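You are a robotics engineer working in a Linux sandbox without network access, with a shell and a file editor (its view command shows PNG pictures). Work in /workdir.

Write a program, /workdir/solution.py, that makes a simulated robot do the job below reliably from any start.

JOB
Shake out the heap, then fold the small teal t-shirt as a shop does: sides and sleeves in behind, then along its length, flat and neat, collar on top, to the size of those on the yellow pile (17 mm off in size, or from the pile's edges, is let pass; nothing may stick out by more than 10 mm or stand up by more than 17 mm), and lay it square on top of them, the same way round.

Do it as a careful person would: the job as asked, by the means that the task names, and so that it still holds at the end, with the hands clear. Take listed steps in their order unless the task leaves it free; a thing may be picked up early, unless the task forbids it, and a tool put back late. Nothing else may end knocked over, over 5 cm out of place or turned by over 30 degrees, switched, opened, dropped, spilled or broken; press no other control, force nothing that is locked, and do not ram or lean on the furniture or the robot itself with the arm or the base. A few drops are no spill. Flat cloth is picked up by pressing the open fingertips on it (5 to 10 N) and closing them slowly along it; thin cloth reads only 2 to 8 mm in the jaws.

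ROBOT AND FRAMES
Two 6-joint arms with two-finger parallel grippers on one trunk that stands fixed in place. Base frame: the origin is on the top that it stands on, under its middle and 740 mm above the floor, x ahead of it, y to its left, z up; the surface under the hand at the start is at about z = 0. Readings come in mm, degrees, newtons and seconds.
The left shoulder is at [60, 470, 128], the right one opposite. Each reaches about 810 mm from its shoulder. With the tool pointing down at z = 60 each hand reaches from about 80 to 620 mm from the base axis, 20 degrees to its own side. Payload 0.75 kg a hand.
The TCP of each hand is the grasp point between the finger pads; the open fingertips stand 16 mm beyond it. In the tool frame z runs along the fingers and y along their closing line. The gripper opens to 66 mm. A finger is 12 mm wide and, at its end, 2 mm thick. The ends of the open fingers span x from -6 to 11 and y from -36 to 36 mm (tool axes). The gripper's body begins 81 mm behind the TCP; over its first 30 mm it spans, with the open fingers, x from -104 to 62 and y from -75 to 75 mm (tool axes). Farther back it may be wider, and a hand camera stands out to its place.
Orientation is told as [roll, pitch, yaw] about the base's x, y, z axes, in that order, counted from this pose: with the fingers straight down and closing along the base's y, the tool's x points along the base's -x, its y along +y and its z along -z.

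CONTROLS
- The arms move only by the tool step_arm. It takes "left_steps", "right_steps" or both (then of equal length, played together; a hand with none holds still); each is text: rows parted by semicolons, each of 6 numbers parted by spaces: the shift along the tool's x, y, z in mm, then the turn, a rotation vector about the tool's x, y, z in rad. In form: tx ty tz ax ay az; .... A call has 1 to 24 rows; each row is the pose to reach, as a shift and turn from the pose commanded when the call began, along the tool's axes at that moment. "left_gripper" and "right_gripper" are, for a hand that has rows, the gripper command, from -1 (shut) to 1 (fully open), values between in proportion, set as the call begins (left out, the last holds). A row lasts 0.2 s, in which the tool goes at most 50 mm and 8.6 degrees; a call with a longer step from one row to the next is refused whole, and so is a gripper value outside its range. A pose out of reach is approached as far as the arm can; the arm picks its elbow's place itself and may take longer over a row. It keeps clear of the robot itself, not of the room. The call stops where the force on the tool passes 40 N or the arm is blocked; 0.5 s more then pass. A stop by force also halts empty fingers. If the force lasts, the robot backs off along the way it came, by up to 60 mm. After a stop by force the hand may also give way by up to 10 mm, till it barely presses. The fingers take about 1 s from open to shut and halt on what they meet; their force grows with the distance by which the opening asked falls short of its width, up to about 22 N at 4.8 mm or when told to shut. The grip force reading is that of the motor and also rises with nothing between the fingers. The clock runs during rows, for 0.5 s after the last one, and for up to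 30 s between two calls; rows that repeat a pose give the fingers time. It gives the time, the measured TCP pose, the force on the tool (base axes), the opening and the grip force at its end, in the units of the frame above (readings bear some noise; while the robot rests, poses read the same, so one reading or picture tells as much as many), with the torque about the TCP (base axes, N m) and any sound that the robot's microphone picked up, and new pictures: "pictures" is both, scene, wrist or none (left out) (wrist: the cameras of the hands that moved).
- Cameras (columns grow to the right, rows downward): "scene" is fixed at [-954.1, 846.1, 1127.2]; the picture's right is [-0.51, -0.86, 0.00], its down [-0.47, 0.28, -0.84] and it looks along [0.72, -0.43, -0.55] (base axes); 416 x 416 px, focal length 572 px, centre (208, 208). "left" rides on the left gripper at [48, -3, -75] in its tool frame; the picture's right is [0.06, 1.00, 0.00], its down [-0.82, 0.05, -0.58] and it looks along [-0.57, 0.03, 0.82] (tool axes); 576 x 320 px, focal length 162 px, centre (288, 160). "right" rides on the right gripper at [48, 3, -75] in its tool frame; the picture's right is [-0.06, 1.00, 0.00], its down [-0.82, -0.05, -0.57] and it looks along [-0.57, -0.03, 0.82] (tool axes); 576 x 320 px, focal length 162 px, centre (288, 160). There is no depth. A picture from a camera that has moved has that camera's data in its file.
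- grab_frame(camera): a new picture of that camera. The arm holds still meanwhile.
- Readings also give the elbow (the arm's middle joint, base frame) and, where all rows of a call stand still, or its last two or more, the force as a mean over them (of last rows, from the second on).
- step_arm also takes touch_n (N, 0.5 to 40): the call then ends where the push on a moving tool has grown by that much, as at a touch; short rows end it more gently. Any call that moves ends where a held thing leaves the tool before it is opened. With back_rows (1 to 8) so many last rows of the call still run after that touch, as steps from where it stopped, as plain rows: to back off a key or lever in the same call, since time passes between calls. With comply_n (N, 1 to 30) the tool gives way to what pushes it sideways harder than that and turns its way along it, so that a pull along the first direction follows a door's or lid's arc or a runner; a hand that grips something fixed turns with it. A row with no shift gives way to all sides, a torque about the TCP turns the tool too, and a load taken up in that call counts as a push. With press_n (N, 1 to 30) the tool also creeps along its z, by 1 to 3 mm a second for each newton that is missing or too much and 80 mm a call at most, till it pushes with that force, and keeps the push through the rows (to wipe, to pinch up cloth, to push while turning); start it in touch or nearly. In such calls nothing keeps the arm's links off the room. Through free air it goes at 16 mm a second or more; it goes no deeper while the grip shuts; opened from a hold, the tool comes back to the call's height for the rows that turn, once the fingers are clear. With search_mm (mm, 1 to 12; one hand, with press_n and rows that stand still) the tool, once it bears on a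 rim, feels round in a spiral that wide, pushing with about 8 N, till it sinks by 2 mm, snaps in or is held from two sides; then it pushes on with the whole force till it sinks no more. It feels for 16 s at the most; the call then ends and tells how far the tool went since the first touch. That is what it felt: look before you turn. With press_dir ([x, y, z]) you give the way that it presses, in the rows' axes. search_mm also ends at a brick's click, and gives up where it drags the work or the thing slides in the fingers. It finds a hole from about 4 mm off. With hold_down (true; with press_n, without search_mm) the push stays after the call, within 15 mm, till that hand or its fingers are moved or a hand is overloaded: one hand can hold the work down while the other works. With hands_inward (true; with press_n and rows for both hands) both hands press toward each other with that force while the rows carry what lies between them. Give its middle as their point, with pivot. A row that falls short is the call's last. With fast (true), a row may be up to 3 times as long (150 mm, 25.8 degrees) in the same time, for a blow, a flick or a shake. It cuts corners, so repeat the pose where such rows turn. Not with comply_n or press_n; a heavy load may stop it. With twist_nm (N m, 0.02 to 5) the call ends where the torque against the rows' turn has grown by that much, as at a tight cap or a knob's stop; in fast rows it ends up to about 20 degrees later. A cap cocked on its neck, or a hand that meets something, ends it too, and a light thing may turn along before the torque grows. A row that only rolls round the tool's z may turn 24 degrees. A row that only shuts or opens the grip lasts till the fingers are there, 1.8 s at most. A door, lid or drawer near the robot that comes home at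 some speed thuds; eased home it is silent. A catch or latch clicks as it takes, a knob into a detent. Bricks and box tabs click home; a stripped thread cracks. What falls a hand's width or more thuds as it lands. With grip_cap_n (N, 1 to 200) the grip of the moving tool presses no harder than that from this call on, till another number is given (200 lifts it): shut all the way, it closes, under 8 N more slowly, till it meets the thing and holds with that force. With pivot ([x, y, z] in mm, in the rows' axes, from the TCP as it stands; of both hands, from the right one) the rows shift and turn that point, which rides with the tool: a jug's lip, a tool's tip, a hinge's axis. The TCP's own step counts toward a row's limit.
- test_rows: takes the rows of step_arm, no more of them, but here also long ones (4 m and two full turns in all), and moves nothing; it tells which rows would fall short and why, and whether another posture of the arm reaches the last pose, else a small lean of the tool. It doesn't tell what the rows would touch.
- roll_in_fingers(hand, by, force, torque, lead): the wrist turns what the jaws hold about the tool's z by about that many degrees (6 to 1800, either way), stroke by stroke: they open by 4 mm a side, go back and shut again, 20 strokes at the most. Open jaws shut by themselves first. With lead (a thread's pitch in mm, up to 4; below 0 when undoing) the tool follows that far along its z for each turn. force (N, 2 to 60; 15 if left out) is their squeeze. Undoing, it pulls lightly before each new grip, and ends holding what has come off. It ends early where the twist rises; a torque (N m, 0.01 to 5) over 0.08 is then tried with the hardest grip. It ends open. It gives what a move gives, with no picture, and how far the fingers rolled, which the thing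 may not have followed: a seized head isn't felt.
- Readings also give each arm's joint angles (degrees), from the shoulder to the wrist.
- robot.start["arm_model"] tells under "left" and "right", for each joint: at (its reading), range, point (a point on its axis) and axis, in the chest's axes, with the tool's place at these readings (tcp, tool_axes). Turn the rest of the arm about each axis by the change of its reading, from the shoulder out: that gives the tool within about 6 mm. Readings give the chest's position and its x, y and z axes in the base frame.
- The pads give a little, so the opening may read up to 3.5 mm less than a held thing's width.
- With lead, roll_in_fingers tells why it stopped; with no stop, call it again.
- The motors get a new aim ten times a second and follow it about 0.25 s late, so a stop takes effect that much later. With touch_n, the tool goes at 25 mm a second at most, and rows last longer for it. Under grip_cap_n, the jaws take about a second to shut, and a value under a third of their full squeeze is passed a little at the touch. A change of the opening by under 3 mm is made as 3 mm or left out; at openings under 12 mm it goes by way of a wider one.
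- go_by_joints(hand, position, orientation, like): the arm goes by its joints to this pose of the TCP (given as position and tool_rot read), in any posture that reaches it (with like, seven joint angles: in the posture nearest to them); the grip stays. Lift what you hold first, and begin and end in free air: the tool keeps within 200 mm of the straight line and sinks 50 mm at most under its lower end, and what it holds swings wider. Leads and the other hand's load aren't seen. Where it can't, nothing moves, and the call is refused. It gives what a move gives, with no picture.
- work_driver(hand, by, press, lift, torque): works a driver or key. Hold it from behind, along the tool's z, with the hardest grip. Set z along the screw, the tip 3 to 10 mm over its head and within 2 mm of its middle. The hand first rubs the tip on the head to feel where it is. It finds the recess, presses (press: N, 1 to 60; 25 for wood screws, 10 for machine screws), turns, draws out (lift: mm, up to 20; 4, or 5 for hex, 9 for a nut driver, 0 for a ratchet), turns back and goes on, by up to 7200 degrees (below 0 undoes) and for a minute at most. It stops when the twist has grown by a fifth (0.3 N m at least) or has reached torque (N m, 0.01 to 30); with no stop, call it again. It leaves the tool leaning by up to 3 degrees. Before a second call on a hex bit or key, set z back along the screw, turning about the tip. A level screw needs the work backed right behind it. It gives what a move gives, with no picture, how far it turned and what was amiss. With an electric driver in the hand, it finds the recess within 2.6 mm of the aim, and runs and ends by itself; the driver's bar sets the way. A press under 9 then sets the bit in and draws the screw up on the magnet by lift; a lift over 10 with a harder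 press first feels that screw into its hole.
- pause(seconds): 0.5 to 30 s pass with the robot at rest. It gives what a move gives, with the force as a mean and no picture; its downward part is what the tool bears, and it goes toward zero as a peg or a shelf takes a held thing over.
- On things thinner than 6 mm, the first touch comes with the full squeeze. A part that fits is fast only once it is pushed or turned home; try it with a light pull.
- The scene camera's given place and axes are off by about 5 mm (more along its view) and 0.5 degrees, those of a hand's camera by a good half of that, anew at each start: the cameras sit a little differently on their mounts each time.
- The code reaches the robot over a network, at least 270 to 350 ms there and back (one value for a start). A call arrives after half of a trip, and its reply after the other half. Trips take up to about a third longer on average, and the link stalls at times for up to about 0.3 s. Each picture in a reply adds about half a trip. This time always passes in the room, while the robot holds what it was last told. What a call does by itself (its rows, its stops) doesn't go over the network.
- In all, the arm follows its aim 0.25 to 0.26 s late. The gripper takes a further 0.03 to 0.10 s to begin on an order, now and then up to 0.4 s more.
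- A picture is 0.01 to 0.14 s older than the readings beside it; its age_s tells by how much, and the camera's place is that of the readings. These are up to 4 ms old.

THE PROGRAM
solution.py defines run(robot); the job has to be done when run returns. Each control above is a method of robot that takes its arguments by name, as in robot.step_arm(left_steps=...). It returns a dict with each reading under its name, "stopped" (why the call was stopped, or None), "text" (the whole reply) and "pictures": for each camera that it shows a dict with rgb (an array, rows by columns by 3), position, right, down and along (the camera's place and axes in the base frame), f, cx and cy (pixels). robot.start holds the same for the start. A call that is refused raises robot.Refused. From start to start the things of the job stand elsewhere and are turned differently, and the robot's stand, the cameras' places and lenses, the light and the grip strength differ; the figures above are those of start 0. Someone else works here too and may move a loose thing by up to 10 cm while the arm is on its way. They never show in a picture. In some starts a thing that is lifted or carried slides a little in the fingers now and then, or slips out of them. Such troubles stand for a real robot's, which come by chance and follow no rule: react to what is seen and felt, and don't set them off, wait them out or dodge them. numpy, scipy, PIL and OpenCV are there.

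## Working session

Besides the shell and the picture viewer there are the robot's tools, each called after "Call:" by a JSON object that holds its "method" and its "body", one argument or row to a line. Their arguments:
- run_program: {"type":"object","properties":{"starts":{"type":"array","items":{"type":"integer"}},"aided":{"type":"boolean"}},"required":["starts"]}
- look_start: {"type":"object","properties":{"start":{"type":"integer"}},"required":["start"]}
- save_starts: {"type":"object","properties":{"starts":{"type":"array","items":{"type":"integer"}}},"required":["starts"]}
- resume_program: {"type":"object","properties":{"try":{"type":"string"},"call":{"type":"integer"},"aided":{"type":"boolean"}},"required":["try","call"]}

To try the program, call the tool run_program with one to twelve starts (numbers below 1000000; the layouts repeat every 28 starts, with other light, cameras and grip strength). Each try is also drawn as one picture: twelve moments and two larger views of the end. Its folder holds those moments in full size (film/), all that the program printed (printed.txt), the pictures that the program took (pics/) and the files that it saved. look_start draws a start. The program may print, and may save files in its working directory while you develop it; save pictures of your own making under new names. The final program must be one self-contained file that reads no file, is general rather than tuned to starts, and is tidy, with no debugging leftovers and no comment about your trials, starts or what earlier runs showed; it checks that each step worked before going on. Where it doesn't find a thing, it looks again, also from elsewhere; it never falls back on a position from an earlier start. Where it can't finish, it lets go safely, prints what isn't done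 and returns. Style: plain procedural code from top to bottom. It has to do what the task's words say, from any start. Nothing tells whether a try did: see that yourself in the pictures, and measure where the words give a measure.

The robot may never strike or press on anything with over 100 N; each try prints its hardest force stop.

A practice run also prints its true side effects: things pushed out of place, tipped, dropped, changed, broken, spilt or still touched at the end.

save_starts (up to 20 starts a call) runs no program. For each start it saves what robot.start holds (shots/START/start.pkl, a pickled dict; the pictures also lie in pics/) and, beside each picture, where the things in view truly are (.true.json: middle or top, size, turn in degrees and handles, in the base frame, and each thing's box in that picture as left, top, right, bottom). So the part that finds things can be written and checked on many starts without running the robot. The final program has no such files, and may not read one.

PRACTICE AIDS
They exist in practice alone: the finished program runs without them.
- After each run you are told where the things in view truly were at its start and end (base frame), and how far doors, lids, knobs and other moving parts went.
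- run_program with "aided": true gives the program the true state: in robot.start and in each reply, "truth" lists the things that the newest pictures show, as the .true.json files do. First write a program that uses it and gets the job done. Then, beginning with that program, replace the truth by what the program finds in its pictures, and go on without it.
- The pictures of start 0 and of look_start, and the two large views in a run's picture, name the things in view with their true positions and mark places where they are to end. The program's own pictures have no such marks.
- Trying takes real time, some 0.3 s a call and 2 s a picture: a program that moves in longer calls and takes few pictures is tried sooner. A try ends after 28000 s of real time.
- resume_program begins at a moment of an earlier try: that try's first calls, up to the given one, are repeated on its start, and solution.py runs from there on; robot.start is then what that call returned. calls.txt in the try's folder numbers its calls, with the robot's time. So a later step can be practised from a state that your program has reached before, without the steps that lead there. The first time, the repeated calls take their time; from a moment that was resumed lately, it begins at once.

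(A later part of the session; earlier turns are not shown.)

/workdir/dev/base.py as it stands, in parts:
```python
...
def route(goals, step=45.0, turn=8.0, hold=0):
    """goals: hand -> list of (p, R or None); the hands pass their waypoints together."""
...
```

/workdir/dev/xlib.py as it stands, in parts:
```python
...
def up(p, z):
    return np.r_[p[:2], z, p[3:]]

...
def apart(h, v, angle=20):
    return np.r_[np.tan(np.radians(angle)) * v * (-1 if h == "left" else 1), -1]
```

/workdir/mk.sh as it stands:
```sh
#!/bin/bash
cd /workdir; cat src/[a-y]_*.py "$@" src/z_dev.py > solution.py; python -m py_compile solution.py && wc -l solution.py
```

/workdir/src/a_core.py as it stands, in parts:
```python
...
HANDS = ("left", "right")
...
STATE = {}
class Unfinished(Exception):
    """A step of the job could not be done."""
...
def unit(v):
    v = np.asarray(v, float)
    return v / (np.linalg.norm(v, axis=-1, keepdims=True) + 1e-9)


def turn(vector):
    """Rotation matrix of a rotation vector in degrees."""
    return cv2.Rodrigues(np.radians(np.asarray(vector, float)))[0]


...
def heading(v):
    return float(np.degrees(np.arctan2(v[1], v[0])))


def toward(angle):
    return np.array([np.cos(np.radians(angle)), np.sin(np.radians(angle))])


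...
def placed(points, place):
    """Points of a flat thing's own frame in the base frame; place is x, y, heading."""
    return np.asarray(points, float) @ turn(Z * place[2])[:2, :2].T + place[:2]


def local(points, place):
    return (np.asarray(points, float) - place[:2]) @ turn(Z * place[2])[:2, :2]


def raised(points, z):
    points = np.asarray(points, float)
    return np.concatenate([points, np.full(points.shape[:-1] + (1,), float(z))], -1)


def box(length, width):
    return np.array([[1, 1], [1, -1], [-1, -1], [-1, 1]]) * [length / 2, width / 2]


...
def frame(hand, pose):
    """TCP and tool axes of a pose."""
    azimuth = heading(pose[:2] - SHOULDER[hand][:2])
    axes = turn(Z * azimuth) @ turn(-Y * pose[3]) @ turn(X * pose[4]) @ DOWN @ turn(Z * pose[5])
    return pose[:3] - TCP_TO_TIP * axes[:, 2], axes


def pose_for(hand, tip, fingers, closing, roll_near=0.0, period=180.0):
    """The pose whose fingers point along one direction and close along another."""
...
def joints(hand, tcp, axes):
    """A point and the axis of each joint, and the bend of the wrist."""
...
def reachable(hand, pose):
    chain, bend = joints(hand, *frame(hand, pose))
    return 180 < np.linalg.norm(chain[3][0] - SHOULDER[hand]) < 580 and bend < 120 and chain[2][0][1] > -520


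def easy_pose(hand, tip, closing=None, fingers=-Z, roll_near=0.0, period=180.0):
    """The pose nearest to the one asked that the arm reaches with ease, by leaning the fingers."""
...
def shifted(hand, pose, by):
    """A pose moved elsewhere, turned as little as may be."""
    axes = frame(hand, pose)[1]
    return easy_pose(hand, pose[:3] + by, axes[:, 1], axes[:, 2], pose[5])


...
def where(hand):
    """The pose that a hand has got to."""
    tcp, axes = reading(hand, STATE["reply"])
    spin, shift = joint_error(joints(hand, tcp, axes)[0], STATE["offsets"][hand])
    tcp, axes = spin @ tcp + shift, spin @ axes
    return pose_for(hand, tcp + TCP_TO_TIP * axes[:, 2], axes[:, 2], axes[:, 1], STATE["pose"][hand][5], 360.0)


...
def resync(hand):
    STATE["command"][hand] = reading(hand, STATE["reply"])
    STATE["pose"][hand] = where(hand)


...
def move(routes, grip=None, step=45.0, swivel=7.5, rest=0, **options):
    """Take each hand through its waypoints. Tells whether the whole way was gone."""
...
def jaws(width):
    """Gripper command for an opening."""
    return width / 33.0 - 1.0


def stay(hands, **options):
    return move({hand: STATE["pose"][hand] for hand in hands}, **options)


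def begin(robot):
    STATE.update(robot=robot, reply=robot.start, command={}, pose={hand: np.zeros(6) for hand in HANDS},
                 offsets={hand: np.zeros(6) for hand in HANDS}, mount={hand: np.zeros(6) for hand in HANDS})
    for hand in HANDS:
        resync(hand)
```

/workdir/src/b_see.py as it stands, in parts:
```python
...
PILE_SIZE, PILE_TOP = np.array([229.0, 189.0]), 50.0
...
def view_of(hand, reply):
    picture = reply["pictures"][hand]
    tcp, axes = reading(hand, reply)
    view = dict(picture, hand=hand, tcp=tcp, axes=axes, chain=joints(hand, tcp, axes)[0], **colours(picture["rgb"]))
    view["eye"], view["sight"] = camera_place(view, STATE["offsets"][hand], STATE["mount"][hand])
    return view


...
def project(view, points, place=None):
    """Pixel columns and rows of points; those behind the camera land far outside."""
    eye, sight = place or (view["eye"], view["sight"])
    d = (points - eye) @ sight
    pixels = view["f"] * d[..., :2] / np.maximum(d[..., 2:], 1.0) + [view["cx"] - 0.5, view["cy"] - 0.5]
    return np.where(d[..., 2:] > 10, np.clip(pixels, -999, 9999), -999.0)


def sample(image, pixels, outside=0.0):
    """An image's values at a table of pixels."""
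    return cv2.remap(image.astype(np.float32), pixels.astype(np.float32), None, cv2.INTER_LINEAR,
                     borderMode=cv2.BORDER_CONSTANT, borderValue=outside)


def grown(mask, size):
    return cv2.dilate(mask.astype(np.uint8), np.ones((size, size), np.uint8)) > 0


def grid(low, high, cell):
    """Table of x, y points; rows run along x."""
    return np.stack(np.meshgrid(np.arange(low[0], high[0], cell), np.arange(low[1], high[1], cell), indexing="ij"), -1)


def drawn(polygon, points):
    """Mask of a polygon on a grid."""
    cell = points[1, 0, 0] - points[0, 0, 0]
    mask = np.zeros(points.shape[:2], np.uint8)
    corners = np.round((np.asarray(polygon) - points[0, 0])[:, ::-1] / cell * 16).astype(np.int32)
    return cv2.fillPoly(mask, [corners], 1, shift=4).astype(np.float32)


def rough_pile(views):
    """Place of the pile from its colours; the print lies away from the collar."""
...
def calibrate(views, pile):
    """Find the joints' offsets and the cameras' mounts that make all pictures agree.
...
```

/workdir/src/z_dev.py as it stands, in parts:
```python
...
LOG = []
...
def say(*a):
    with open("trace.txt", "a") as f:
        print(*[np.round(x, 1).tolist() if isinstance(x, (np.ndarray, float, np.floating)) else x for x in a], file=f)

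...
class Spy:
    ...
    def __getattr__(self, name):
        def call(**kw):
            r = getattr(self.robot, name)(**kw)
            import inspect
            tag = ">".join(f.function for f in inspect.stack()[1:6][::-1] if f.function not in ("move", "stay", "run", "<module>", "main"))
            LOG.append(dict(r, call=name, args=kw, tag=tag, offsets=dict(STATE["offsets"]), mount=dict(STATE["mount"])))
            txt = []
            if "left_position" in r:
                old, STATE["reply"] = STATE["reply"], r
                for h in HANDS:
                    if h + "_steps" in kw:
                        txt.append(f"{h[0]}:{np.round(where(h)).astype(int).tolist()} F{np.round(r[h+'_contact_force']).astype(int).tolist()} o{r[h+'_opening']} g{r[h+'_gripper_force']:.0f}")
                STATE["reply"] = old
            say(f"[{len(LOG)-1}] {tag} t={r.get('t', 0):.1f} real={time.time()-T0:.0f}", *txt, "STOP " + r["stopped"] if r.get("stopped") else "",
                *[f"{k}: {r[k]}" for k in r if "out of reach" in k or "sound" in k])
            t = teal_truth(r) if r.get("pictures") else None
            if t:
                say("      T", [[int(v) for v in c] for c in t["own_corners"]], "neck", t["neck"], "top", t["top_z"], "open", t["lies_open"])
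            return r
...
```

```bash
cd /workdir; cat > src/c_hands.py <<'E'

# ---------------------------------------------------------------- handling cloth

PARK = {"left": [330, 400, 280, 0, 0, 0], "right": [330, -300, 280, 0, 0, 0]}
OWN_SIDE = {"left": 1, "right": -1}
HAND_BALLS = np.array([[0, 52, -95, 25], [0, -52, -95, 25], [-80, 0, -105, 28], [45, 0, -90, 22],
                       [0, 25, -45, 20], [0, -25, -45, 20]])
MAST_BALLS = np.vstack([np.linspace([0, 0, 100, 18], [-160, 0, 570, 18], 16), [[0, 0, 20, 50], [0, 0, 60, 38]]])
BASKET_SIDE, BASKET_TOP = 365.0, 90.0


class Setback(Exception):
    """A step went wrong in a way that a fresh try may mend."""


def balls(hand, pose):
    """An arm as balls: x, y, z, radius."""
    tcp, axes = frame(hand, pose)
    chain = joints(hand, tcp, axes)[0]
    links = np.vstack([np.linspace(chain[2][0], chain[3][0], 8), np.linspace(chain[3][0], tcp - 100 * axes[:, 2], 4)])
    return np.vstack([np.c_[links, np.full(12, 36)], np.c_[tcp + HAND_BALLS[:, :3] @ axes.T, HAND_BALLS[:, 3]]])


def gap(a, b):
    return (np.linalg.norm(a[:, None, :3] - b[None, :, :3], axis=-1) - a[:, None, 3] - b[None, :, 3]).min()


def room_gap(arm):
    """How far an arm stays from the mast, the table, the pile and the basket."""
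    over_pile = (np.abs(local(arm[:, :2], STATE["pile"])) < PILE_SIZE / 2 + arm[:, 3:]).all(1)
    ground = np.where(arm[:, 1] + arm[:, 3] > BASKET_SIDE, BASKET_TOP, np.where(over_pile, PILE_TOP, 0.0))
    return min(gap(arm, MAST_BALLS), (arm[:, 2] - arm[:, 3] - ground).min())


def pinch_choices(hand, tip, closing, period, slack):
    """Poses that can pinch at a point, each with its cost and its balls, the best first."""
    choices = []
    for swivel in np.unique([0, -slack, slack, -slack / 2, slack / 2]):
        for half in np.arange(0, 360, period):
            across = np.r_[toward(heading(closing) + swivel + half), 0]
            for lean in range(-40, 41, 10):
                for cant in (0, -10, 10, -20, 20):
                    fingers = turn(across * lean) @ turn(np.cross(Z, across) * cant) @ -Z
                    pose = pose_for(hand, tip, fingers, across, 0.0, 360.0)
                    if abs(pose[5]) < 160 and reachable(hand, pose):
                        arm = balls(hand, pose)
                        cost = abs(swivel) / 10 + abs(lean) / 15 + (cant / 8) ** 2 + abs(pose[5]) / 100
                        if room_gap(arm) > 12:
                            choices.append((cost, pose, arm))
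    return sorted(choices, key=lambda choice: choice[0])


def pinch_poses(wishes, period=180, slack=30):
    """Poses for one or two hands, from each one's point and closing line, that keep them apart."""
    choices = [pinch_choices(hand, tip, closing, period, slack)[:80] for hand, (tip, closing) in wishes.items()]
    if len(choices) == 1:
        teams = [(choice,) for choice in choices[0]]
    else:
        teams = sorted(((a, b) for a in choices[0] for b in choices[1]), key=lambda team: team[0][0] + team[1][0])
    for team in teams:
        if len(team) == 1 or gap(team[0][2], team[1][2]) > 20:
            return {hand: choice[1] for hand, choice in zip(wishes, team)}
    return None


def holding(hand):
    return STATE["reply"][hand + "_opening"] > 0.8


def go(routes, **options):
    """A move through free air."""
    if not move(routes, **options):
        raise Setback("a hand was stopped on its way")


def carry(routes, **options):
    """A move with cloth in the hands."""
    if not (move(routes, **options) and all(holding(hand) for hand in routes)):
        raise Setback("the cloth slipped from a hand")


def pinch(poses, width=40, height=130, idle=None):
    """Come down on the cloth, press on it and shut the fingers."""
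    go({hand: shifted(hand, poses[hand], Z * height) if hand in poses else PARK[hand] for hand in list(poses) + (idle or [])},
       grip=jaws(width))
    near = {hand: shifted(hand, pose, Z * 22) for hand, pose in poses.items()}
    move(near, step=30, rest=1)
    lag = {hand: np.clip(near[hand][:2] - where(hand)[:2], -8, 8) for hand in poses}
    move({hand: pose + np.r_[0.8 * lag[hand], 3, 0, 0, 0] for hand, pose in poses.items()}, step=20, rest=1)
    stay(poses, press_n=7, rest=1)
    stay(poses, grip=-1, press_n=7, rest=3)
    if not all(holding(hand) for hand in poses):
        raise Setback("the fingers caught no cloth")


def let_go(hands, away=(0, 0)):
    """Open the fingers a little, and draw them off and up."""
    stay(hands, grip=jaws(24), rest=1)
    go({hand: [shifted(hand, STATE["pose"][hand], np.r_[away, rise]) for rise in (18, 130)] for hand in hands})


def pair(stations, width, spread=20):
    """Routes for two hands side by side; a station is x, y, z of their middle and the way they face."""
    routes = {hand: [] for hand in HANDS}
    for x, y, z, facing in stations:
        for hand, side in OWN_SIDE.items():
            outward = side * toward(facing + 90)
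            fingers = np.r_[-np.tan(np.radians(spread)) * outward, -1]
            routes[hand].append(easy_pose(hand, np.r_[[x, y] + outward * width / 2, z], side * toward(facing), fingers,
                                          0.0, 360.0))
    return routes


def shake(high, low):
    """Jerk the hands up and down between two poses each."""
    carry({hand: [low[hand], low[hand], high[hand], high[hand]] * 3 for hand in high}, fast=True, step=140, swivel=22, rest=2)


def stretch(station, width, most):
    """Draw the hands apart until the cloth between them is taut. Tells how far apart they are."""
    carry(pair([station], width - 20), rest=1)
    carry(pair([station], width), step=10)
    move({"right": pair([station], 2 * most - width)["right"]}, step=8, touch_n=4)
    return np.linalg.norm(where("left")[:3] - where("right")[:3])
E
cat > src/d_survey.py <<'E'

# ---------------------------------------------------------------- looking at the table

CELL = 2.0
TABLE = grid((-40, -420), (680, 460), CELL)
CALIBRATION_POSES = {
    "left": [[230, 280, 354, 0, 0, 0], [333, 178, 334, 10, 0, 50], [252, 76, 285, 15, 0, 0],
             [404, 76, 245, 20, 0, 90], [334, 146, 315, 20, 0, 150], [284, -68, 187, 35, 0, 60]],
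    "right": [[300, -250, 354, 0, 0, 0], [332, -198, 334, 10, 0, -50], [298, -302, 284, -10, 0, 0],
              [380, -330, 244, 0, 0, -90], [334, -247, 315, 20, 0, -150], [400, -400, 234, 0, 0, -60]]}


def look_from(routes, **options):
    go(routes, rest=2, pictures="wrist", **options)
    return [view_of(hand, STATE["reply"]) for hand in routes]


def learn_the_room():
    """Find the pile and calibrate both arms on the edges of its board and of the table."""
    views = []
    for poses in zip(*CALIBRATION_POSES.values()):
        views += look_from(dict(zip(HANDS, poses)), grip=1)
    STATE["pile"] = rough_pile([view for view in views if view["hand"] == "right"])
    if STATE["pile"] is None:
        raise Unfinished("the yellow pile was not found")
    calibrate(views, STATE["pile"])
    for hand in HANDS:
        resync(hand)
    go({"left": easy_pose("left", [330, 230, 320], Y), "right": PARK["right"]})


def shirt_pixels(view):
    """Masks of the shirt with its print, and of what hides the table from the camera."""
    warm = view["yellow"] | view["orange"]
    count, labels = cv2.connectedComponents(warm.astype(np.uint8))
    yellow_share = np.bincount(labels.ravel(), view["yellow"].ravel(), count) / np.bincount(labels.ravel())
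    pile = warm & (yellow_share[labels] > 0.4) & (np.bincount(labels.ravel())[labels] > 150)
    shirt = cv2.morphologyEx((view["teal"] | warm & ~pile).astype(np.uint8), cv2.MORPH_CLOSE, np.ones((3, 3))) > 0
    return shirt, grown(view["dark"], 5) | grown(pile, 3)


def largest(mask):
    count, labels = cv2.connectedComponents(cv2.morphologyEx(mask.astype(np.uint8), cv2.MORPH_OPEN, np.ones((3, 3))))
    sizes = np.bincount(labels.ravel(), minlength=2)[1:]
    return labels == 1 + sizes.argmax()


def from_above(views, height=4.0, points=TABLE):
    """The views joined into one map of the table; the nearest and steepest view counts most."""
    weights, shirt, emblem, shade, hull = 1e-12, 0.0, 0.0, 0.0, True
    for view in views:
        mask, hidden = shirt_pixels(view)
        pixels = project(view, raised(points, height))
        ray = raised(points, height) - view["eye"]
        visible = sample(hidden, pixels, 1.0) < 0.01
        weight = visible * (300 * ray[..., 2] ** 2 / np.linalg.norm(ray, axis=-1) ** 3) ** 6
        here = sample(mask, pixels)
        weights, shirt = weights + weight, shirt + weight * here
        emblem = emblem + weight * sample(mask & (view["orange"] | view["yellow"]), pixels)
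        shade = shade + weight * sample(view["rgb"][..., 1], pixels)
        hull = hull & (~visible | (here > 0.1))
    return {"shirt": largest(hull & (shirt / weights > 0.5)), "print": emblem / weights > 0.5,
            "shade": shade / weights, "seen": weights > 1e-9}


def survey(stations=(140, 290, 440)):
    """Look over the free part of the table with both hands."""
    views = []
    for x in sorted(stations, reverse=bool(STATE["pose"]["left"][0] > np.mean(stations))):
        views += look_from({"left": easy_pose("left", [x, 220, 300], Y), "right": easy_pose("right", [x, -40, 300], Y)}, grip=1)
    sight = from_above(views)
    if sight["shirt"].sum() * CELL ** 2 < 5000:
        raise Unfinished("the teal shirt was not found")
    return sight


def end_of(shirt, direction):
    """The outermost bit of cloth in a direction, and the way it points."""
    points = TABLE[shirt]
    tip = points[np.argmax(points @ direction)]
    tip = points[np.linalg.norm(points - tip, axis=1) < 10].mean(0)
    outward = unit(tip - points[np.linalg.norm(points - tip, axis=1) < 45].mean(0))
    return tip + 3 * outward, outward
E
cat > src/e_spread.py <<'E'

# ---------------------------------------------------------------- shaking out

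TRAIL_FROM, TRAIL_TO = np.array([425.0, -10.0, 500.0]), np.array([170.0, 260.0, 170.0])
DIAGONAL = 480.0


def pinch_end(hand, shirt, directions, idle=None):
    """Pinch the first of the cloth's ends that the hand can get at."""
    for direction in directions:
        tip, outward = end_of(shirt, direction)
        poses = pinch_poses({hand: (np.r_[tip - 10 * outward, 0], outward)})
        if poses:
            return pinch(poses, idle=idle)
    raise Unfinished("the shirt lies out of the %s hand's reach" % hand)


def hang_and_trail():
    """Shake the shirt from the left hand and trail it on the table, so that its lowest end lies apart.

    Returns the cloth's mask and how far that end is from the hand along the cloth.
    """
    high, low = ({"left": easy_pose("left", [380, 80, z], period=360.0)} for z in (550, 460))
    carry({"left": [shifted("left", STATE["pose"]["left"], Z * 150), high["left"]]})
    shake(high, low)
    carry({"left": easy_pose("left", TRAIL_FROM, period=360.0)}, rest=2)
    carry({"left": [easy_pose("left", point, period=360.0) for point in np.linspace(TRAIL_FROM, TRAIL_TO, 4)[1:]]}, step=35)
    views = look_from({"right": easy_pose("right", [250, -40, 260], Y)}, grip=1)
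    views += look_from({"right": easy_pose("right", [400, 0, 260], Y)})
    shirt = from_above(views)["shirt"]
    held = where("left")
    tip = end_of(shirt, unit((TRAIL_FROM - TRAIL_TO)[:2]))[0]
    return shirt, np.linalg.norm(tip - held[:2]) + 0.55 * held[2]


def open_out(sight):
    """Find two far ends of the crumpled shirt, shake it between them and lay it down."""
    points = TABLE[sight["shirt"]]
    directions = sorted((toward(angle) for angle in range(0, 360, 20)), key=lambda d: points.mean(0) @ d - (points @ d).max())
    pinch_end("left", sight["shirt"], directions, ["right"])
    along_trail = [unit((TRAIL_FROM - TRAIL_TO)[:2])]
    for regrasp in range(4):
        shirt, length = hang_and_trail()
        say("length", length)
        if length > DIAGONAL - 40 or regrasp == 3:
            break
        carry({"left": shifted("left", STATE["pose"]["left"], [-20, 20, -125])})
        let_go(["left"])
        pinch_end("left", shirt, along_trail, ["right"])
    pinch_end("right", shirt, along_trail)
    width = stretch((300, 70, 420, 0), min(length, DIAGONAL) - 70, DIAGONAL + 10) - 15
    say("width", width + 15)
    shake(*({hand: route[0] for hand, route in pair([(300, 70, z, 0)], width).items()} for z in (470, 390)))
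    carry(pair([(210, 70, 370, 0)], width), rest=2)
    carry(pair([(330, 70, 260, 0), (450, 70, 140, 0), (560, 70, 30, 0)], width), step=35)
    let_go(HANDS)
E
cat > dev/x3.py <<'E'
def run(robot):
    begin(robot)
    learn_the_room()
    say("pile", STATE["pile"], "room", STATE["room"])
    open_out(survey())
    survey()
E
python - <<'E'
import re
s=open('/workdir/src/z_dev.py').read()
s=s.replace('''            say(f"[{len(LOG)-1}] {tag}''','''            if "pile" in STATE and "left_position" in r:
                old, STATE["reply"] = STATE["reply"], r
                B = [balls(h, where(h)) for h in HANDS]
                STATE["reply"] = old
                if min(gap(*B), room_gap(B[0]), room_gap(B[1])) < 10: txt.append(f"!!gaps {gap(*B):.0f} {room_gap(B[0]):.0f} {room_gap(B[1]):.0f}")
            say(f"[{len(LOG)-1}] {tag}''')
s=s.replace('''not in ("move", "stay", "run", "<module>", "main")''','''not in ("move", "stay", "run", "<module>", "main", "go", "carry", "_run_code", "look_from")''').replace("inspect.stack()[1:6]","inspect.stack()[1:8]")
open('/workdir/src/z_dev.py','w').write(s)
E
cat > /tmp/dryA.py <<'E'
def learn_the_room():
    for poses in zip(*CALIBRATION_POSES.values()):
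        go(dict(zip(HANDS, poses)))
    STATE["pile"] = np.array([185., -220, 0]); STATE["room"]=0
    go({"left": easy_pose("left", [330, 230, 320], Y), "right": PARK["right"]})
N=[0]
def from_above(views):
    N[0]+=1
    if N[0]==1: return {"shirt": drawn(box(190,130)+[125,140], TABLE)>0}
    if N[0]==2: return {"shirt": drawn(placed(box(200,80),np.array([230,190,-46])), TABLE)>0}
    return {"shirt": drawn(placed(box(300,80),np.array([320,100,-46])), TABLE)>0}
E
./mk.sh dev/x3.py /tmp/dryA.py; python dev/fake.py 009_start0 0
```

```text
768 solution.py
[1] dry>learn_the_room t=2.2 real=0 l:[230, 280, 354, 0, 0, 0] F[1, 0, 0] o66.0 g0 r:[300, -250, 354, 0, 0, 0] F[1, -1, -1] o66.0 g0 
[2] dry>learn_the_room t=4.6 real=0 l:[333, 178, 334, 10, 0, 50] F[1, 0, 0] o66.0 g0 r:[332, -198, 334, 10, 0, -50] F[1, -1, -1] o66.0 g0 
[3] dry>learn_the_room t=7.2 real=0 l:[252, 76, 285, 15, 0, 0] F[1, 0, 0] o66.0 g0 r:[298, -302, 284, -10, 0, 0] F[1, -1, -1] o66.0 g0 
[4] dry>learn_the_room t=10.2 real=1 l:[404, 76, 245, 20, 0, 90] F[1, 0, 0] o66.0 g0 r:[380, -330, 244, 0, 0, -90] F[1, -1, -1] o66.0 g0 
[5] dry>learn_the_room t=13.2 real=1 l:[334, 146, 315, 20, 0, 150] F[1, 0, 0] o66.0 g0 r:[334, -247, 315, 20, 0, -150] F[1, -1, -1] o66.0 g0 
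[6] dry>learn_the_room t=17.2 real=1 l:[284, -68, 187, 35, 0, 60] F[1, 0, 0] o66.0 g0 r:[400, -400, 234, 0, 0, -60] F[1, -1, -1] o66.0 g0 
[7] dry>learn_the_room t=22.0 real=1 l:[330, 230, 320, 0, 0, -42] F[1, 0, 0] o66.0 g0 r:[330, -300, 280, 0, 0, 0] F[1, -1, -1] o66.0 g0 
pile [185.0, -220.0, 0.0] room 0
[8] dry>survey t=24.6 real=1 l:[440, 220, 300, 6, 0, -33] F[1, 0, 0] o66 g0 r:[440, -40, 300, 34, 0, 43] F[1, -1, -1] o66 g0 
[9] dry>survey t=26.6 real=1 l:[290, 220, 300, 0, 0, -47] F[1, 0, 0] o66 g0 r:[290, -40, 300, 14, 0, 61] F[1, -1, -1] o66 g0 
[10] dry>survey t=28.6 real=1 l:[140, 220, 300, 0, 0, -72] F[1, 0, 0] o66 g0 r:[140, -40, 300, 2, 0, 79] F[1, -1, -1] o66 g0 
[11] open_out>pinch_end>pinch t=31.0 real=1 l:[212, 198, 130, 0, 0, -16] F[1, 0, 0] o40.0 g0 r:[330, -300, 280, 0, 0, 0] F[1, -1, -1] o40.0 g0 
[12] dry>open_out>pinch_end>pinch t=32.8 real=1 l:[212, 198, 22, 0, 0, -16] F[1, 0, 0] o40.0 g0 
[13] dry>open_out>pinch_end>pinch t=34.0 real=1 l:[212, 198, 3, 0, 0, -16] F[1, 0, 0] o40.0 g0 
[14] open_out>pinch_end>pinch t=35.2 real=1 l:[212, 198, 3, 0, 0, -16] F[1, 0, 0] o40.0 g0 
[15] open_out>pinch_end>pinch t=36.8 real=1 l:[212, 198, 3, 0, 0, -16] F[1, 0, 0] o3.0 g0 
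[16] dry>open_out>hang_and_trail t=40.4 real=2 l:[380, 80, 550, 72, 0, 0] F[1, 0, 0] o3.0 g0 
[17] open_out>hang_and_trail>shake t=44.0 real=2 l:[380, 80, 550, 72, 0, 0] F[1, 0, 0] o3.0 g0 
[18] dry>open_out>hang_and_trail t=45.8 real=2 l:[425, -10, 500, 76, 0, 0] F[1, 0, 0] o3.0 g0 
[19] dry>open_out>hang_and_trail t=49.8 real=2 l:[170, 260, 170, 0, 0, 0] F[1, 0, 0] o3.0 g0 
[20] open_out>hang_and_trail t=52.4 real=2 r:[250, -40, 260, 2, 0, 66] F[1, -1, -1] o66 g0 
[21] open_out>hang_and_trail t=54.4 real=2 r:[400, 0, 260, 28, 0, 51] F[1, -1, -1] o66 g0 
length 285.1
[22] dry>open_out t=55.8 real=2 l:[150, 280, 45, 0, 0, -2] F[1, 0, 0] o3.0 g0 
[23] dry>open_out>let_go t=57.0 real=2 l:[150, 280, 45, 0, 0, -2] F[1, 0, 0] o24.0 g0 
[24] dry>open_out>let_go t=58.6 real=2 l:[150, 280, 175, 0, 0, -2] F[1, 0, 0] o24.0 g0 
[25] open_out>pinch_end>pinch t=61.6 real=2 l:[293, 126, 130, 0, 0, 78] F[1, 0, 0] o40.0 g0 r:[330, -300, 280, 0, 0, 0] F[1, -1, -1] o40.0 g0 
[26] dry>open_out>pinch_end>pinch t=63.4 real=2 l:[293, 126, 22, 0, 0, 78] F[1, 0, 0] o40.0 g0 
[27] dry>open_out>pinch_end>pinch t=64.6 real=2 l:[293, 126, 3, 0, 0, 78] F[1, 0, 0] o40.0 g0 
[28] open_out>pinch_end>pinch t=65.8 real=2 l:[293, 126, 3, 0, 0, 78] F[1, 0, 0] o40.0 g0 
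[29] open_out>pinch_end>pinch t=67.4 real=2 l:[293, 126, 3, 0, 0, 78] F[1, 0, 0] o3.0 g0 
[30] dry>open_out>hang_and_trail t=72.0 real=2 l:[380, 80, 550, 72, 0, 0] F[1, 0, 0] o3.0 g0 
[31] open_out>hang_and_trail>shake t=75.6 real=2 l:[380, 80, 550, 72, 0, 0] F[1, 0, 0] o3.0 g0 
[32] dry>open_out>hang_and_trail t=77.4 real=2 l:[425, -10, 500, 76, 0, 0] F[1, 0, 0] o3.0 g0 
[33] dry>open_out>hang_and_trail t=81.4 real=2 l:[170, 260, 170, 0, 0, 0] F[1, 0, 0] o3.0 g0 
[34] open_out>hang_and_trail t=84.0 real=3 r:[250, -40, 260, 2, 0, 66] F[1, -1, -1] o66 g0 
[35] open_out>hang_and_trail t=86.0 real=3 r:[400, 0, 260, 28, 0, 51] F[1, -1, -1] o66 g0 
length 463.2
[36] open_out>pinch_end>pinch t=88.2 real=3 r:[419, 0, 130, 14, -1, 6] F[1, -1, -1] o40.0 g0 
[37] dry>open_out>pinch_end>pinch t=90.0 real=3 r:[419, 0, 22, 10, -1, 6] F[1, -1, -1] o40.0 g0 
[38] dry>open_out>pinch_end>pinch t=91.2 real=3 r:[419, 0, 3, 10, -1, 6] F[1, -1, -1] o40.0 g0 
[39] open_out>pinch_end>pinch t=92.4 real=3 r:[419, 0, 3, 10, -1, 6] F[1, -1, -1] o40.0 g0 
[40] open_out>pinch_end>pinch t=94.0 real=3 r:[419, 0, 3, 10, -1, 6] F[1, -1, -1] o3.0 g0 
[41] dry>open_out>stretch t=97.0 real=3 l:[300, 257, 420, 14, -15, 47] F[1, 0, 0] o3.0 g0 r:[300, -117, 420, 29, 11, -30] F[1, -1, -1] o3.0 g0 
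[42] dry>open_out>stretch t=98.0 real=3 l:[300, 267, 420, 13, -15, 48] F[1, 0, 0] o3.0 g0 r:[300, -127, 420, 29, 11, -30] F[1, -1, -1] o3.0 g0 
[43] dry>open_out>stretch t=101.2 real=3 r:[300, -223, 420, 15, 14, -42] F[1, -1, -1] o3.0 g0 
width 490.1
[44] dry>open_out>shake t=104.8 real=3 l:[300, 308, 470, 24, -16, 50] F[1, 0, 0] o3.0 g0 r:[300, -168, 470, 36, 12, -31] F[1, -1, -1] o3.0 g0 
[45] dry>open_out t=106.6 real=3 l:[210, 308, 370, 15, -13, 41] F[1, 0, 0] o3.0 g0 r:[210, -168, 370, 18, 9, -25] F[1, -1, -1] o3.0 g0 
[46] dry>open_out t=110.4 real=3 l:[560, 308, 30, 6, -19, 71] F[1, 0, 0] o3.0 g0 r:[560, -168, 30, 11, 17, -57] F[1, -1, -1] o3.0 g0 !!gaps 352 2 67 
[47] dry>open_out>let_go t=111.6 real=3 l:[560, 308, 30, 6, -19, 71] F[1, 0, 0] o24.0 g0 r:[560, -168, 30, 11, 17, -57] F[1, -1, -1] o24.0 g0 !!gaps 352 2 67 
[48] dry>open_out>let_go t=113.2 real=3 l:[560, 308, 160, 6, -19, 71] F[1, 0, 0] o24.0 g0 r:[560, -168, 160, 17, 17, -55] F[1, -1, -1] o24.0 g0 
[49] dry>survey t=117.0 real=3 l:[440, 220, 300, 6, 0, -33] F[1, 0, 0] o66 g0 r:[440, -40, 300, 34, 0, 43] F[1, -1, -1] o66 g0 
[50] dry>survey t=119.0 real=3 l:[290, 220, 300, 0, 0, -47] F[1, 0, 0] o66 g0 r:[290, -40, 300, 14, 0, 61] F[1, -1, -1] o66 g0 
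[51] dry>survey t=121.0 real=3 l:[140, 220, 300, 0, 0, -72] F[1, 0, 0] o66 g0 r:[140, -40, 300, 2, 0, 79] F[1, -1, -1] o66 g0 
```

```bash
cd /workdir; python - <<'E'
s=open('src/c_hands.py').read()
s=s.replace("def pair(stations, width, spread=20):","def pair(stations, width):").replace('''    routes = {hand: [] for hand in HANDS}
    for x, y, z, facing''','''    routes = {hand: [] for hand in HANDS}
    spread = np.interp(width, [200, 340], [22, 0])
    for x, y, z, facing''')
open('src/c_hands.py','w').write(s)
s=open('src/e_spread.py').read()
s=s.replace(", 70, ",", 60, ")
open('src/e_spread.py','w').write(s)
E
./mk.sh dev/x3.py /tmp/dryA.py; python dev/fake.py 009_start0 0 | grep '!!'; ./mk.sh dev/x3.py
```

```text
769 solution.py
758 solution.py
```

Call:
{"method": "run_program", "body": {
  "starts": [0,1,2,3,4,5,6,7,8,11,18,24],
  "aided": true
}}

```text
start 0: the program ran to its end; ended at 47 s after 15 calls; force stops 0; side effects: child shirt is still touched; picture: runs/014_start0/film.png
truly, at the start (base frame, mm): small teal t-shirt middle [190.0, 198.0, 37.0], its own corners (two of the hem, then the upper outer ends) [[197.0, 131.0, 1.0], [188.0, 189.0, 2.0], [297.0, 232.0, 1.0], [116.0, 143.0, 1.0]], the middle of its top edge [213.0, 241.0, 7.0], 18% lying open; washing basket middle [416.0, 529.0, 45.0], turned -178.0 degrees; folded yellow t-shirt middle [185.0, -220.0, 39.0], turned -89.0 degrees; folded yellow t-shirt middle [183.0, -217.0, 18.0], turned -92.0 degrees; right ironing board middle [182.0, -217.0, 4.0], turned -91.0 degrees
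truly, at the end (base frame, mm): small teal t-shirt middle [183.0, 198.0, 31.0], its own corners (two of the hem, then the upper outer ends) [[197.0, 130.0, 1.0], [187.0, 186.0, 2.0], [296.0, 233.0, 1.0], [110.0, 135.0, 0.0]], the middle of its top edge [212.0, 241.0, 6.0], 19% lying open; folded yellow t-shirt middle [185.0, -220.0, 39.0], turned -89.0 degrees; folded yellow t-shirt middle [183.0, -217.0, 18.0], turned -92.0 degrees; right ironing board middle [182.0, -217.0, 4.0], turned -91.0 degrees
EXC rections, ["right"])
    ~~~~~~~~~^^^^^^^^^^^^^^^^^^^^^^^^^^^^^^^^^^^^^^^^^^^^^^^
  File "solution.py", line 656, in pinch_end
    return pinch(poses, idle=idle)
  File "solution.py", line 527, in pinch
    raise Setback("the fingers caught no cloth")
<run_path>.Setback: the fingers caught no cloth

start 1: the program ran to its end; ended at 56 s after 17 calls; force stops 0; side effects: none; picture: runs/014_start1/film.png
truly, at the start (base frame, mm): small teal t-shirt middle [140.0, 148.0, 37.0], its own corners (two of the hem, then the upper outer ends) [[147.0, 81.0, 1.0], [138.0, 139.0, 2.0], [247.0, 182.0, 1.0], [66.0, 93.0, 1.0]], the middle of its top edge [163.0, 191.0, 7.0], 18% lying open; washing basket middle [345.0, 474.0, 45.0], turned 177.0 degrees; folded yellow t-shirt middle [99.0, -222.0, 39.0], turned -83.0 degrees; folded yellow t-shirt middle [99.0, -215.0, 18.0], turned -86.0 degrees; right ironing board middle [96.0, -220.0, 4.0], turned -84.0 degrees
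truly, at the end (base frame, mm): small teal t-shirt middle [400.0, 77.0, 35.0], its own corners (two of the hem, then the upper outer ends) [[373.0, -14.0, 2.0], [444.0, 89.0, 2.0], [420.0, 47.0, 1.0], [438.0, 157.0, 30.0]], the middle of its top edge [335.0, 60.0, 20.0], 17% lying open; folded yellow t-shirt middle [99.0, -222.0, 39.0], turned -83.0 degrees; folded yellow t-shirt middle [99.0, -215.0, 18.0], turned -86.0 degrees; right ironing board middle [96.0, -220.0, 4.0], turned -84.0 degrees
EXC , step=140, swivel=22, rest=2)
    ~~~~~^^^^^^^^^^^^^^^^^^^^^^^^^^^^^^^^^^^^^^^^^^^^^^^^^^^^^^^^^^^^^^^^^^^^^^^^^^^^^^^^^^^^^^^^^^^^^^^^^^^^^^^^^^^^^^^^^^^^^
  File "solution.py", line 513, in carry
    raise Setback("the cloth slipped from a hand")
<run_path>.Setback: the cloth slipped from a hand

start 2: the program ran to its end; ended at 139 s after 51 calls; force stops 0; side effects: none; picture: runs/014_start2/film.png
truly, at the start (base frame, mm): small teal t-shirt middle [170.0, 182.0, 37.0], its own corners (two of the hem, then the upper outer ends) [[163.0, 249.0, 1.0], [172.0, 191.0, 2.0], [63.0, 148.0, 1.0], [244.0, 237.0, 1.0]], the middle of its top edge [147.0, 139.0, 7.0], 18% lying open; washing basket middle [337.0, 509.0, 45.0], turned -174.0 degrees; folded yellow t-shirt middle [96.0, -226.0, 39.0], turned -107.0 degrees; folded yellow t-shirt middle [94.0, -221.0, 18.0], turned -110.0 degrees; right ironing board middle [94.0, -222.0, 4.0], turned -109.0 degrees
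truly, at the end (base frame, mm): small teal t-shirt middle [435.0, 71.0, 8.0], its own corners (two of the hem, then the upper outer ends) [[231.0, -75.0, 3.0], [243.0, 238.0, 4.0], [551.0, 258.0, 12.0], [520.0, -168.0, 11.0]], the middle of its top edge [529.0, 45.0, 7.0], 71% lying open; folded yellow t-shirt middle [96.0, -226.0, 39.0], turned -107.0 degrees; folded yellow t-shirt middle [94.0, -221.0, 18.0], turned -110.0 degrees; right ironing board middle [94.0, -222.0, 4.0], turned -109.0 degrees

start 3: the program ran to its end; ended at 50 s after 15 calls; force stops 0; side effects: child shirt is still touched; picture: runs/014_start3/film.png
truly, at the start (base frame, mm): small teal t-shirt middle [220.0, 182.0, 37.0], its own corners (two of the hem, then the upper outer ends) [[213.0, 249.0, 1.0], [222.0, 191.0, 2.0], [113.0, 148.0, 1.0], [294.0, 237.0, 1.0]], the middle of its top edge [197.0, 139.0, 7.0], 18% lying open; washing basket middle [337.0, 538.0, 45.0], turned 177.0 degrees; folded yellow t-shirt middle [199.0, -222.0, 39.0], turned -94.0 degrees; folded yellow t-shirt middle [197.0, -223.0, 18.0], turned -96.0 degrees; right ironing board middle [196.0, -219.0, 4.0], turned -95.0 degrees
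truly, at the end (base frame, mm): small teal t-shirt middle [229.0, 184.0, 31.0], its own corners (two of the hem, then the upper outer ends) [[212.0, 250.0, 1.0], [224.0, 196.0, 2.0], [114.0, 147.0, 1.0], [302.0, 243.0, 0.0]], the middle of its top edge [199.0, 139.0, 6.0], 19% lying open; folded yellow t-shirt middle [199.0, -222.0, 39.0], turned -94.0 degrees; washing basket middle [337.0, 538.0, 45.0], turned 177.0 degrees; folded yellow t-shirt middle [197.0, -223.0, 18.0], turned -96.0 degrees; right ironing board middle [196.0, -219.0, 4.0], turned -95.0 degrees
EXC rections, ["right"])
    ~~~~~~~~~^^^^^^^^^^^^^^^^^^^^^^^^^^^^^^^^^^^^^^^^^^^^^^^
  File "solution.py", line 656, in pinch_end
    return pinch(poses, idle=idle)
  File "solution.py", line 527, in pinch
    raise Setback("the fingers caught no cloth")
<run_path>.Setback: the fingers caught no cloth

start 4: the program ran to its end; ended at 107 s after 37 calls; force stops 0; side effects: none; picture: runs/014_start4/film.png
truly, at the start (base frame, mm): small teal t-shirt middle [220.0, 182.0, 37.0], its own corners (two of the hem, then the upper outer ends) [[213.0, 249.0, 1.0], [222.0, 191.0, 2.0], [113.0, 148.0, 1.0], [294.0, 237.0, 1.0]], the middle of its top edge [197.0, 139.0, 7.0], 18% lying open; washing basket middle [327.0, 503.0, 45.0], turned -173.0 degrees; folded yellow t-shirt middle [180.0, -235.0, 39.0], turned -95.0 degrees; folded yellow t-shirt middle [179.0, -236.0, 18.0], turned -98.0 degrees; right ironing board middle [178.0, -231.0, 4.0], turned -97.0 degrees
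truly, at the end (base frame, mm): small teal t-shirt middle [428.0, 44.0, 7.0], its own corners (two of the hem, then the upper outer ends) [[235.0, 198.0, 2.0], [219.0, -98.0, 10.0], [553.0, -165.0, 14.0], [552.0, 245.0, 6.0]], the middle of its top edge [443.0, 18.0, 15.0], 73% lying open; folded yellow t-shirt middle [180.0, -235.0, 39.0], turned -95.0 degrees; folded yellow t-shirt middle [179.0, -236.0, 18.0], turned -98.0 degrees; right ironing board middle [178.0, -231.0, 4.0], turned -97.0 degrees; washing basket middle [327.0, 503.0, 45.0], turned -173.0 degrees

start 5: the program ran to its end; ended at 107 s after 37 calls; force stops 0; side effects: none; picture: runs/014_start5/film.png
truly, at the start (base frame, mm): small teal t-shirt middle [190.0, 148.0, 37.0], its own corners (two of the hem, then the upper outer ends) [[197.0, 81.0, 1.0], [188.0, 139.0, 2.0], [297.0, 182.0, 1.0], [116.0, 93.0, 1.0]], the middle of its top edge [213.0, 191.0, 7.0], 18% lying open; washing basket middle [344.0, 456.0, 45.0], turned 180.0 degrees; folded yellow t-shirt middle [169.0, -223.0, 39.0], turned -99.0 degrees; folded yellow t-shirt middle [168.0, -225.0, 18.0], turned -101.0 degrees; right ironing board middle [167.0, -219.0, 4.0], turned -100.0 degrees
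truly, at the end (base frame, mm): small teal t-shirt middle [435.0, 35.0, 7.0], its own corners (two of the hem, then the upper outer ends) [[228.0, 205.0, 2.0], [234.0, -105.0, 2.0], [567.0, -172.0, 14.0], [536.0, 248.0, 19.0]], the middle of its top edge [468.0, 6.0, 11.0], 75% lying open; folded yellow t-shirt middle [169.0, -223.0, 39.0], turned -99.0 degrees; folded yellow t-shirt middle [168.0, -225.0, 18.0], turned -101.0 degrees; right ironing board middle [167.0, -219.0, 4.0], turned -100.0 degrees; washing basket middle [344.0, 456.0, 45.0], turned 180.0 degrees

start 6: the program ran to its end; ended at 146 s after 51 calls; force stops 0; side effects: none; picture: runs/014_start6/film.png
truly, at the start (base frame, mm): small teal t-shirt middle [220.0, 182.0, 37.0], its own corners (two of the hem, then the upper outer ends) [[213.0, 249.0, 1.0], [222.0, 191.0, 2.0], [113.0, 148.0, 1.0], [294.0, 237.0, 1.0]], the middle of its top edge [197.0, 139.0, 7.0], 18% lying open; washing basket middle [405.0, 506.0, 45.0], turned -165.0 degrees; folded yellow t-shirt middle [173.0, -224.0, 39.0], turned -109.0 degrees; folded yellow t-shirt middle [172.0, -218.0, 18.0], turned -111.0 degrees; right ironing board middle [172.0, -220.0, 4.0], turned -110.0 degrees
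truly, at the end (base frame, mm): small teal t-shirt middle [455.0, 65.0, 7.0], its own corners (two of the hem, then the upper outer ends) [[243.0, -85.0, 3.0], [254.0, 227.0, 6.0], [572.0, 284.0, 10.0], [555.0, -180.0, 11.0]], the middle of its top edge [501.0, 52.0, 2.0], 76% lying open; folded yellow t-shirt middle [173.0, -224.0, 39.0], turned -109.0 degrees; folded yellow t-shirt middle [172.0, -218.0, 18.0], turned -111.0 degrees; right ironing board middle [172.0, -220.0, 4.0], turned -110.0 degrees

start 7: the program ran to its end; ended at 142 s after 51 calls; force stops 0; side effects: none; picture: runs/014_start7/film.png
truly, at the start (base frame, mm): small teal t-shirt middle [220.0, 182.0, 37.0], its own corners (two of the hem, then the upper outer ends) [[213.0, 249.0, 1.0], [222.0, 191.0, 2.0], [113.0, 148.0, 1.0], [294.0, 237.0, 1.0]], the middle of its top edge [197.0, 139.0, 7.0], 18% lying open; washing basket middle [349.0, 539.0, 45.0], turned 179.0 degrees; folded yellow t-shirt middle [151.0, -231.0, 39.0], turned -84.0 degrees; folded yellow t-shirt middle [151.0, -225.0, 18.0], turned -87.0 degrees; right ironing board middle [147.0, -228.0, 4.0], turned -85.0 degrees
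truly, at the end (base frame, mm): small teal t-shirt middle [445.0, 73.0, 7.0], its own corners (two of the hem, then the upper outer ends) [[234.0, -64.0, 10.0], [267.0, 243.0, 2.0], [557.0, 235.0, 27.0], [563.0, -140.0, 11.0]], the middle of its top edge [437.0, 61.0, 6.0], 69% lying open; folded yellow t-shirt middle [151.0, -231.0, 39.0], turned -84.0 degrees; folded yellow t-shirt middle [151.0, -225.0, 18.0], turned -87.0 degrees; right ironing board middle [147.0, -228.0, 4.0], turned -85.0 degrees

start 8: the program ran to its end; ended at 172 s after 65 calls; force stops 0; side effects: none; picture: runs/014_start8/film.png
truly, at the start (base frame, mm): small teal t-shirt middle [140.0, 148.0, 37.0], its own corners (two of the hem, then the upper outer ends) [[147.0, 81.0, 1.0], [138.0, 139.0, 2.0], [247.0, 182.0, 1.0], [66.0, 93.0, 1.0]], the middle of its top edge [163.0, 191.0, 7.0], 18% lying open; washing basket middle [325.0, 495.0, 45.0], turned 179.0 degrees; folded yellow t-shirt middle [151.0, -251.0, 39.0], turned -109.0 degrees; folded yellow t-shirt middle [149.0, -245.0, 18.0], turned -112.0 degrees; right ironing board middle [150.0, -247.0, 4.0], turned -110.0 degrees
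truly, at the end (base frame, mm): small teal t-shirt middle [440.0, 64.0, 11.0], its own corners (two of the hem, then the upper outer ends) [[445.0, -56.0, 4.0], [527.0, -119.0, 2.0], [225.0, -13.0, 8.0], [566.0, 220.0, 1.0]], the middle of its top edge [366.0, 203.0, 2.0], 61% lying open; folded yellow t-shirt middle [151.0, -251.0, 39.0], turned -109.0 degrees; folded yellow t-shirt middle [149.0, -245.0, 18.0], turned -112.0 degrees; right ironing board middle [150.0, -247.0, 4.0], turned -110.0 degrees; washing basket middle [325.0, 495.0, 45.0], turned 179.0 degrees

start 11: the program ran to its end; ended at 111 s after 37 calls; force stops 0; side effects: none; picture: runs/014_start11/film.png
truly, at the start (base frame, mm): small teal t-shirt middle [170.0, 132.0, 37.0], its own corners (two of the hem, then the upper outer ends) [[163.0, 199.0, 1.0], [172.0, 141.0, 2.0], [63.0, 98.0, 1.0], [244.0, 187.0, 1.0]], the middle of its top edge [147.0, 89.0, 7.0], 18% lying open; washing basket middle [340.0, 458.0, 45.0], turned 158.0 degrees; folded yellow t-shirt middle [152.0, -234.0, 39.0], turned -103.0 degrees; folded yellow t-shirt middle [150.0, -233.0, 18.0], turned -105.0 degrees; right ironing board middle [150.0, -230.0, 4.0], turned -104.0 degrees
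truly, at the end (base frame, mm): small teal t-shirt middle [450.0, 57.0, 6.0], its own corners (two of the hem, then the upper outer ends) [[254.0, 201.0, 3.0], [242.0, -89.0, 6.0], [558.0, -179.0, 6.0], [561.0, 273.0, 2.0]], the middle of its top edge [465.0, 44.0, 6.0], 74% lying open; folded yellow t-shirt middle [152.0, -234.0, 39.0], turned -103.0 degrees; folded yellow t-shirt middle [150.0, -233.0, 18.0], turned -105.0 degrees; right ironing board middle [150.0, -230.0, 4.0], turned -104.0 degrees; washing basket middle [340.0, 458.0, 45.0], turned 158.0 degrees

start 18: the program ran to its end; ended at 108 s after 37 calls; force stops 0; side effects: none; picture: runs/014_start18/film.png
truly, at the start (base frame, mm): small teal t-shirt middle [190.0, 198.0, 37.0], its own corners (two of the hem, then the upper outer ends) [[197.0, 131.0, 1.0], [188.0, 189.0, 2.0], [297.0, 232.0, 1.0], [116.0, 143.0, 1.0]], the middle of its top edge [213.0, 241.0, 7.0], 18% lying open; washing basket middle [416.0, 521.0, 45.0], turned 166.0 degrees; folded yellow t-shirt middle [174.0, -232.0, 39.0], turned -104.0 degrees; folded yellow t-shirt middle [173.0, -230.0, 18.0], turned -107.0 degrees; right ironing board middle [172.0, -228.0, 4.0], turned -106.0 degrees
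truly, at the end (base frame, mm): small teal t-shirt middle [428.0, 41.0, 8.0], its own corners (two of the hem, then the upper outer ends) [[224.0, 211.0, 2.0], [221.0, -110.0, 8.0], [562.0, -163.0, 13.0], [544.0, 246.0, 16.0]], the middle of its top edge [458.0, 16.0, 12.0], 74% lying open; folded yellow t-shirt middle [174.0, -232.0, 39.0], turned -104.0 degrees; folded yellow t-shirt middle [173.0, -230.0, 18.0], turned -107.0 degrees; right ironing board middle [172.0, -228.0, 4.0], turned -106.0 degrees

start 24: the program ran to its end; ended at 106 s after 37 calls; force stops 0; side effects: none; picture: runs/014_start24/film.png
truly, at the start (base frame, mm): small teal t-shirt middle [120.0, 182.0, 37.0], its own corners (two of the hem, then the upper outer ends) [[113.0, 249.0, 1.0], [122.0, 191.0, 2.0], [13.0, 148.0, 1.0], [194.0, 237.0, 1.0]], the middle of its top edge [97.0, 139.0, 7.0], 18% lying open; washing basket middle [321.0, 522.0, 45.0], turned -177.0 degrees; folded yellow t-shirt middle [87.0, -221.0, 39.0], turned -73.0 degrees; folded yellow t-shirt middle [85.0, -213.0, 18.0], turned -76.0 degrees
truly, at the end (base frame, mm): small teal t-shirt middle [478.0, 14.0, 11.0], its own corners (two of the hem, then the upper outer ends) [[340.0, 40.0, 2.0], [460.0, -207.0, 2.0], [442.0, -154.0, 1.0], [527.0, 260.0, 5.0]], the middle of its top edge [420.0, 68.0, 2.0], 47% lying open; folded yellow t-shirt middle [87.0, -221.0, 39.0], turned -73.0 degrees; folded yellow t-shirt middle [85.0, -213.0, 18.0], turned -76.0 degrees; right ironing board middle [83.0, -219.0, 4.0], turned -74.0 degrees; washing basket middle [321.0, 522.0, 45.0], turned -177.0 degrees
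```

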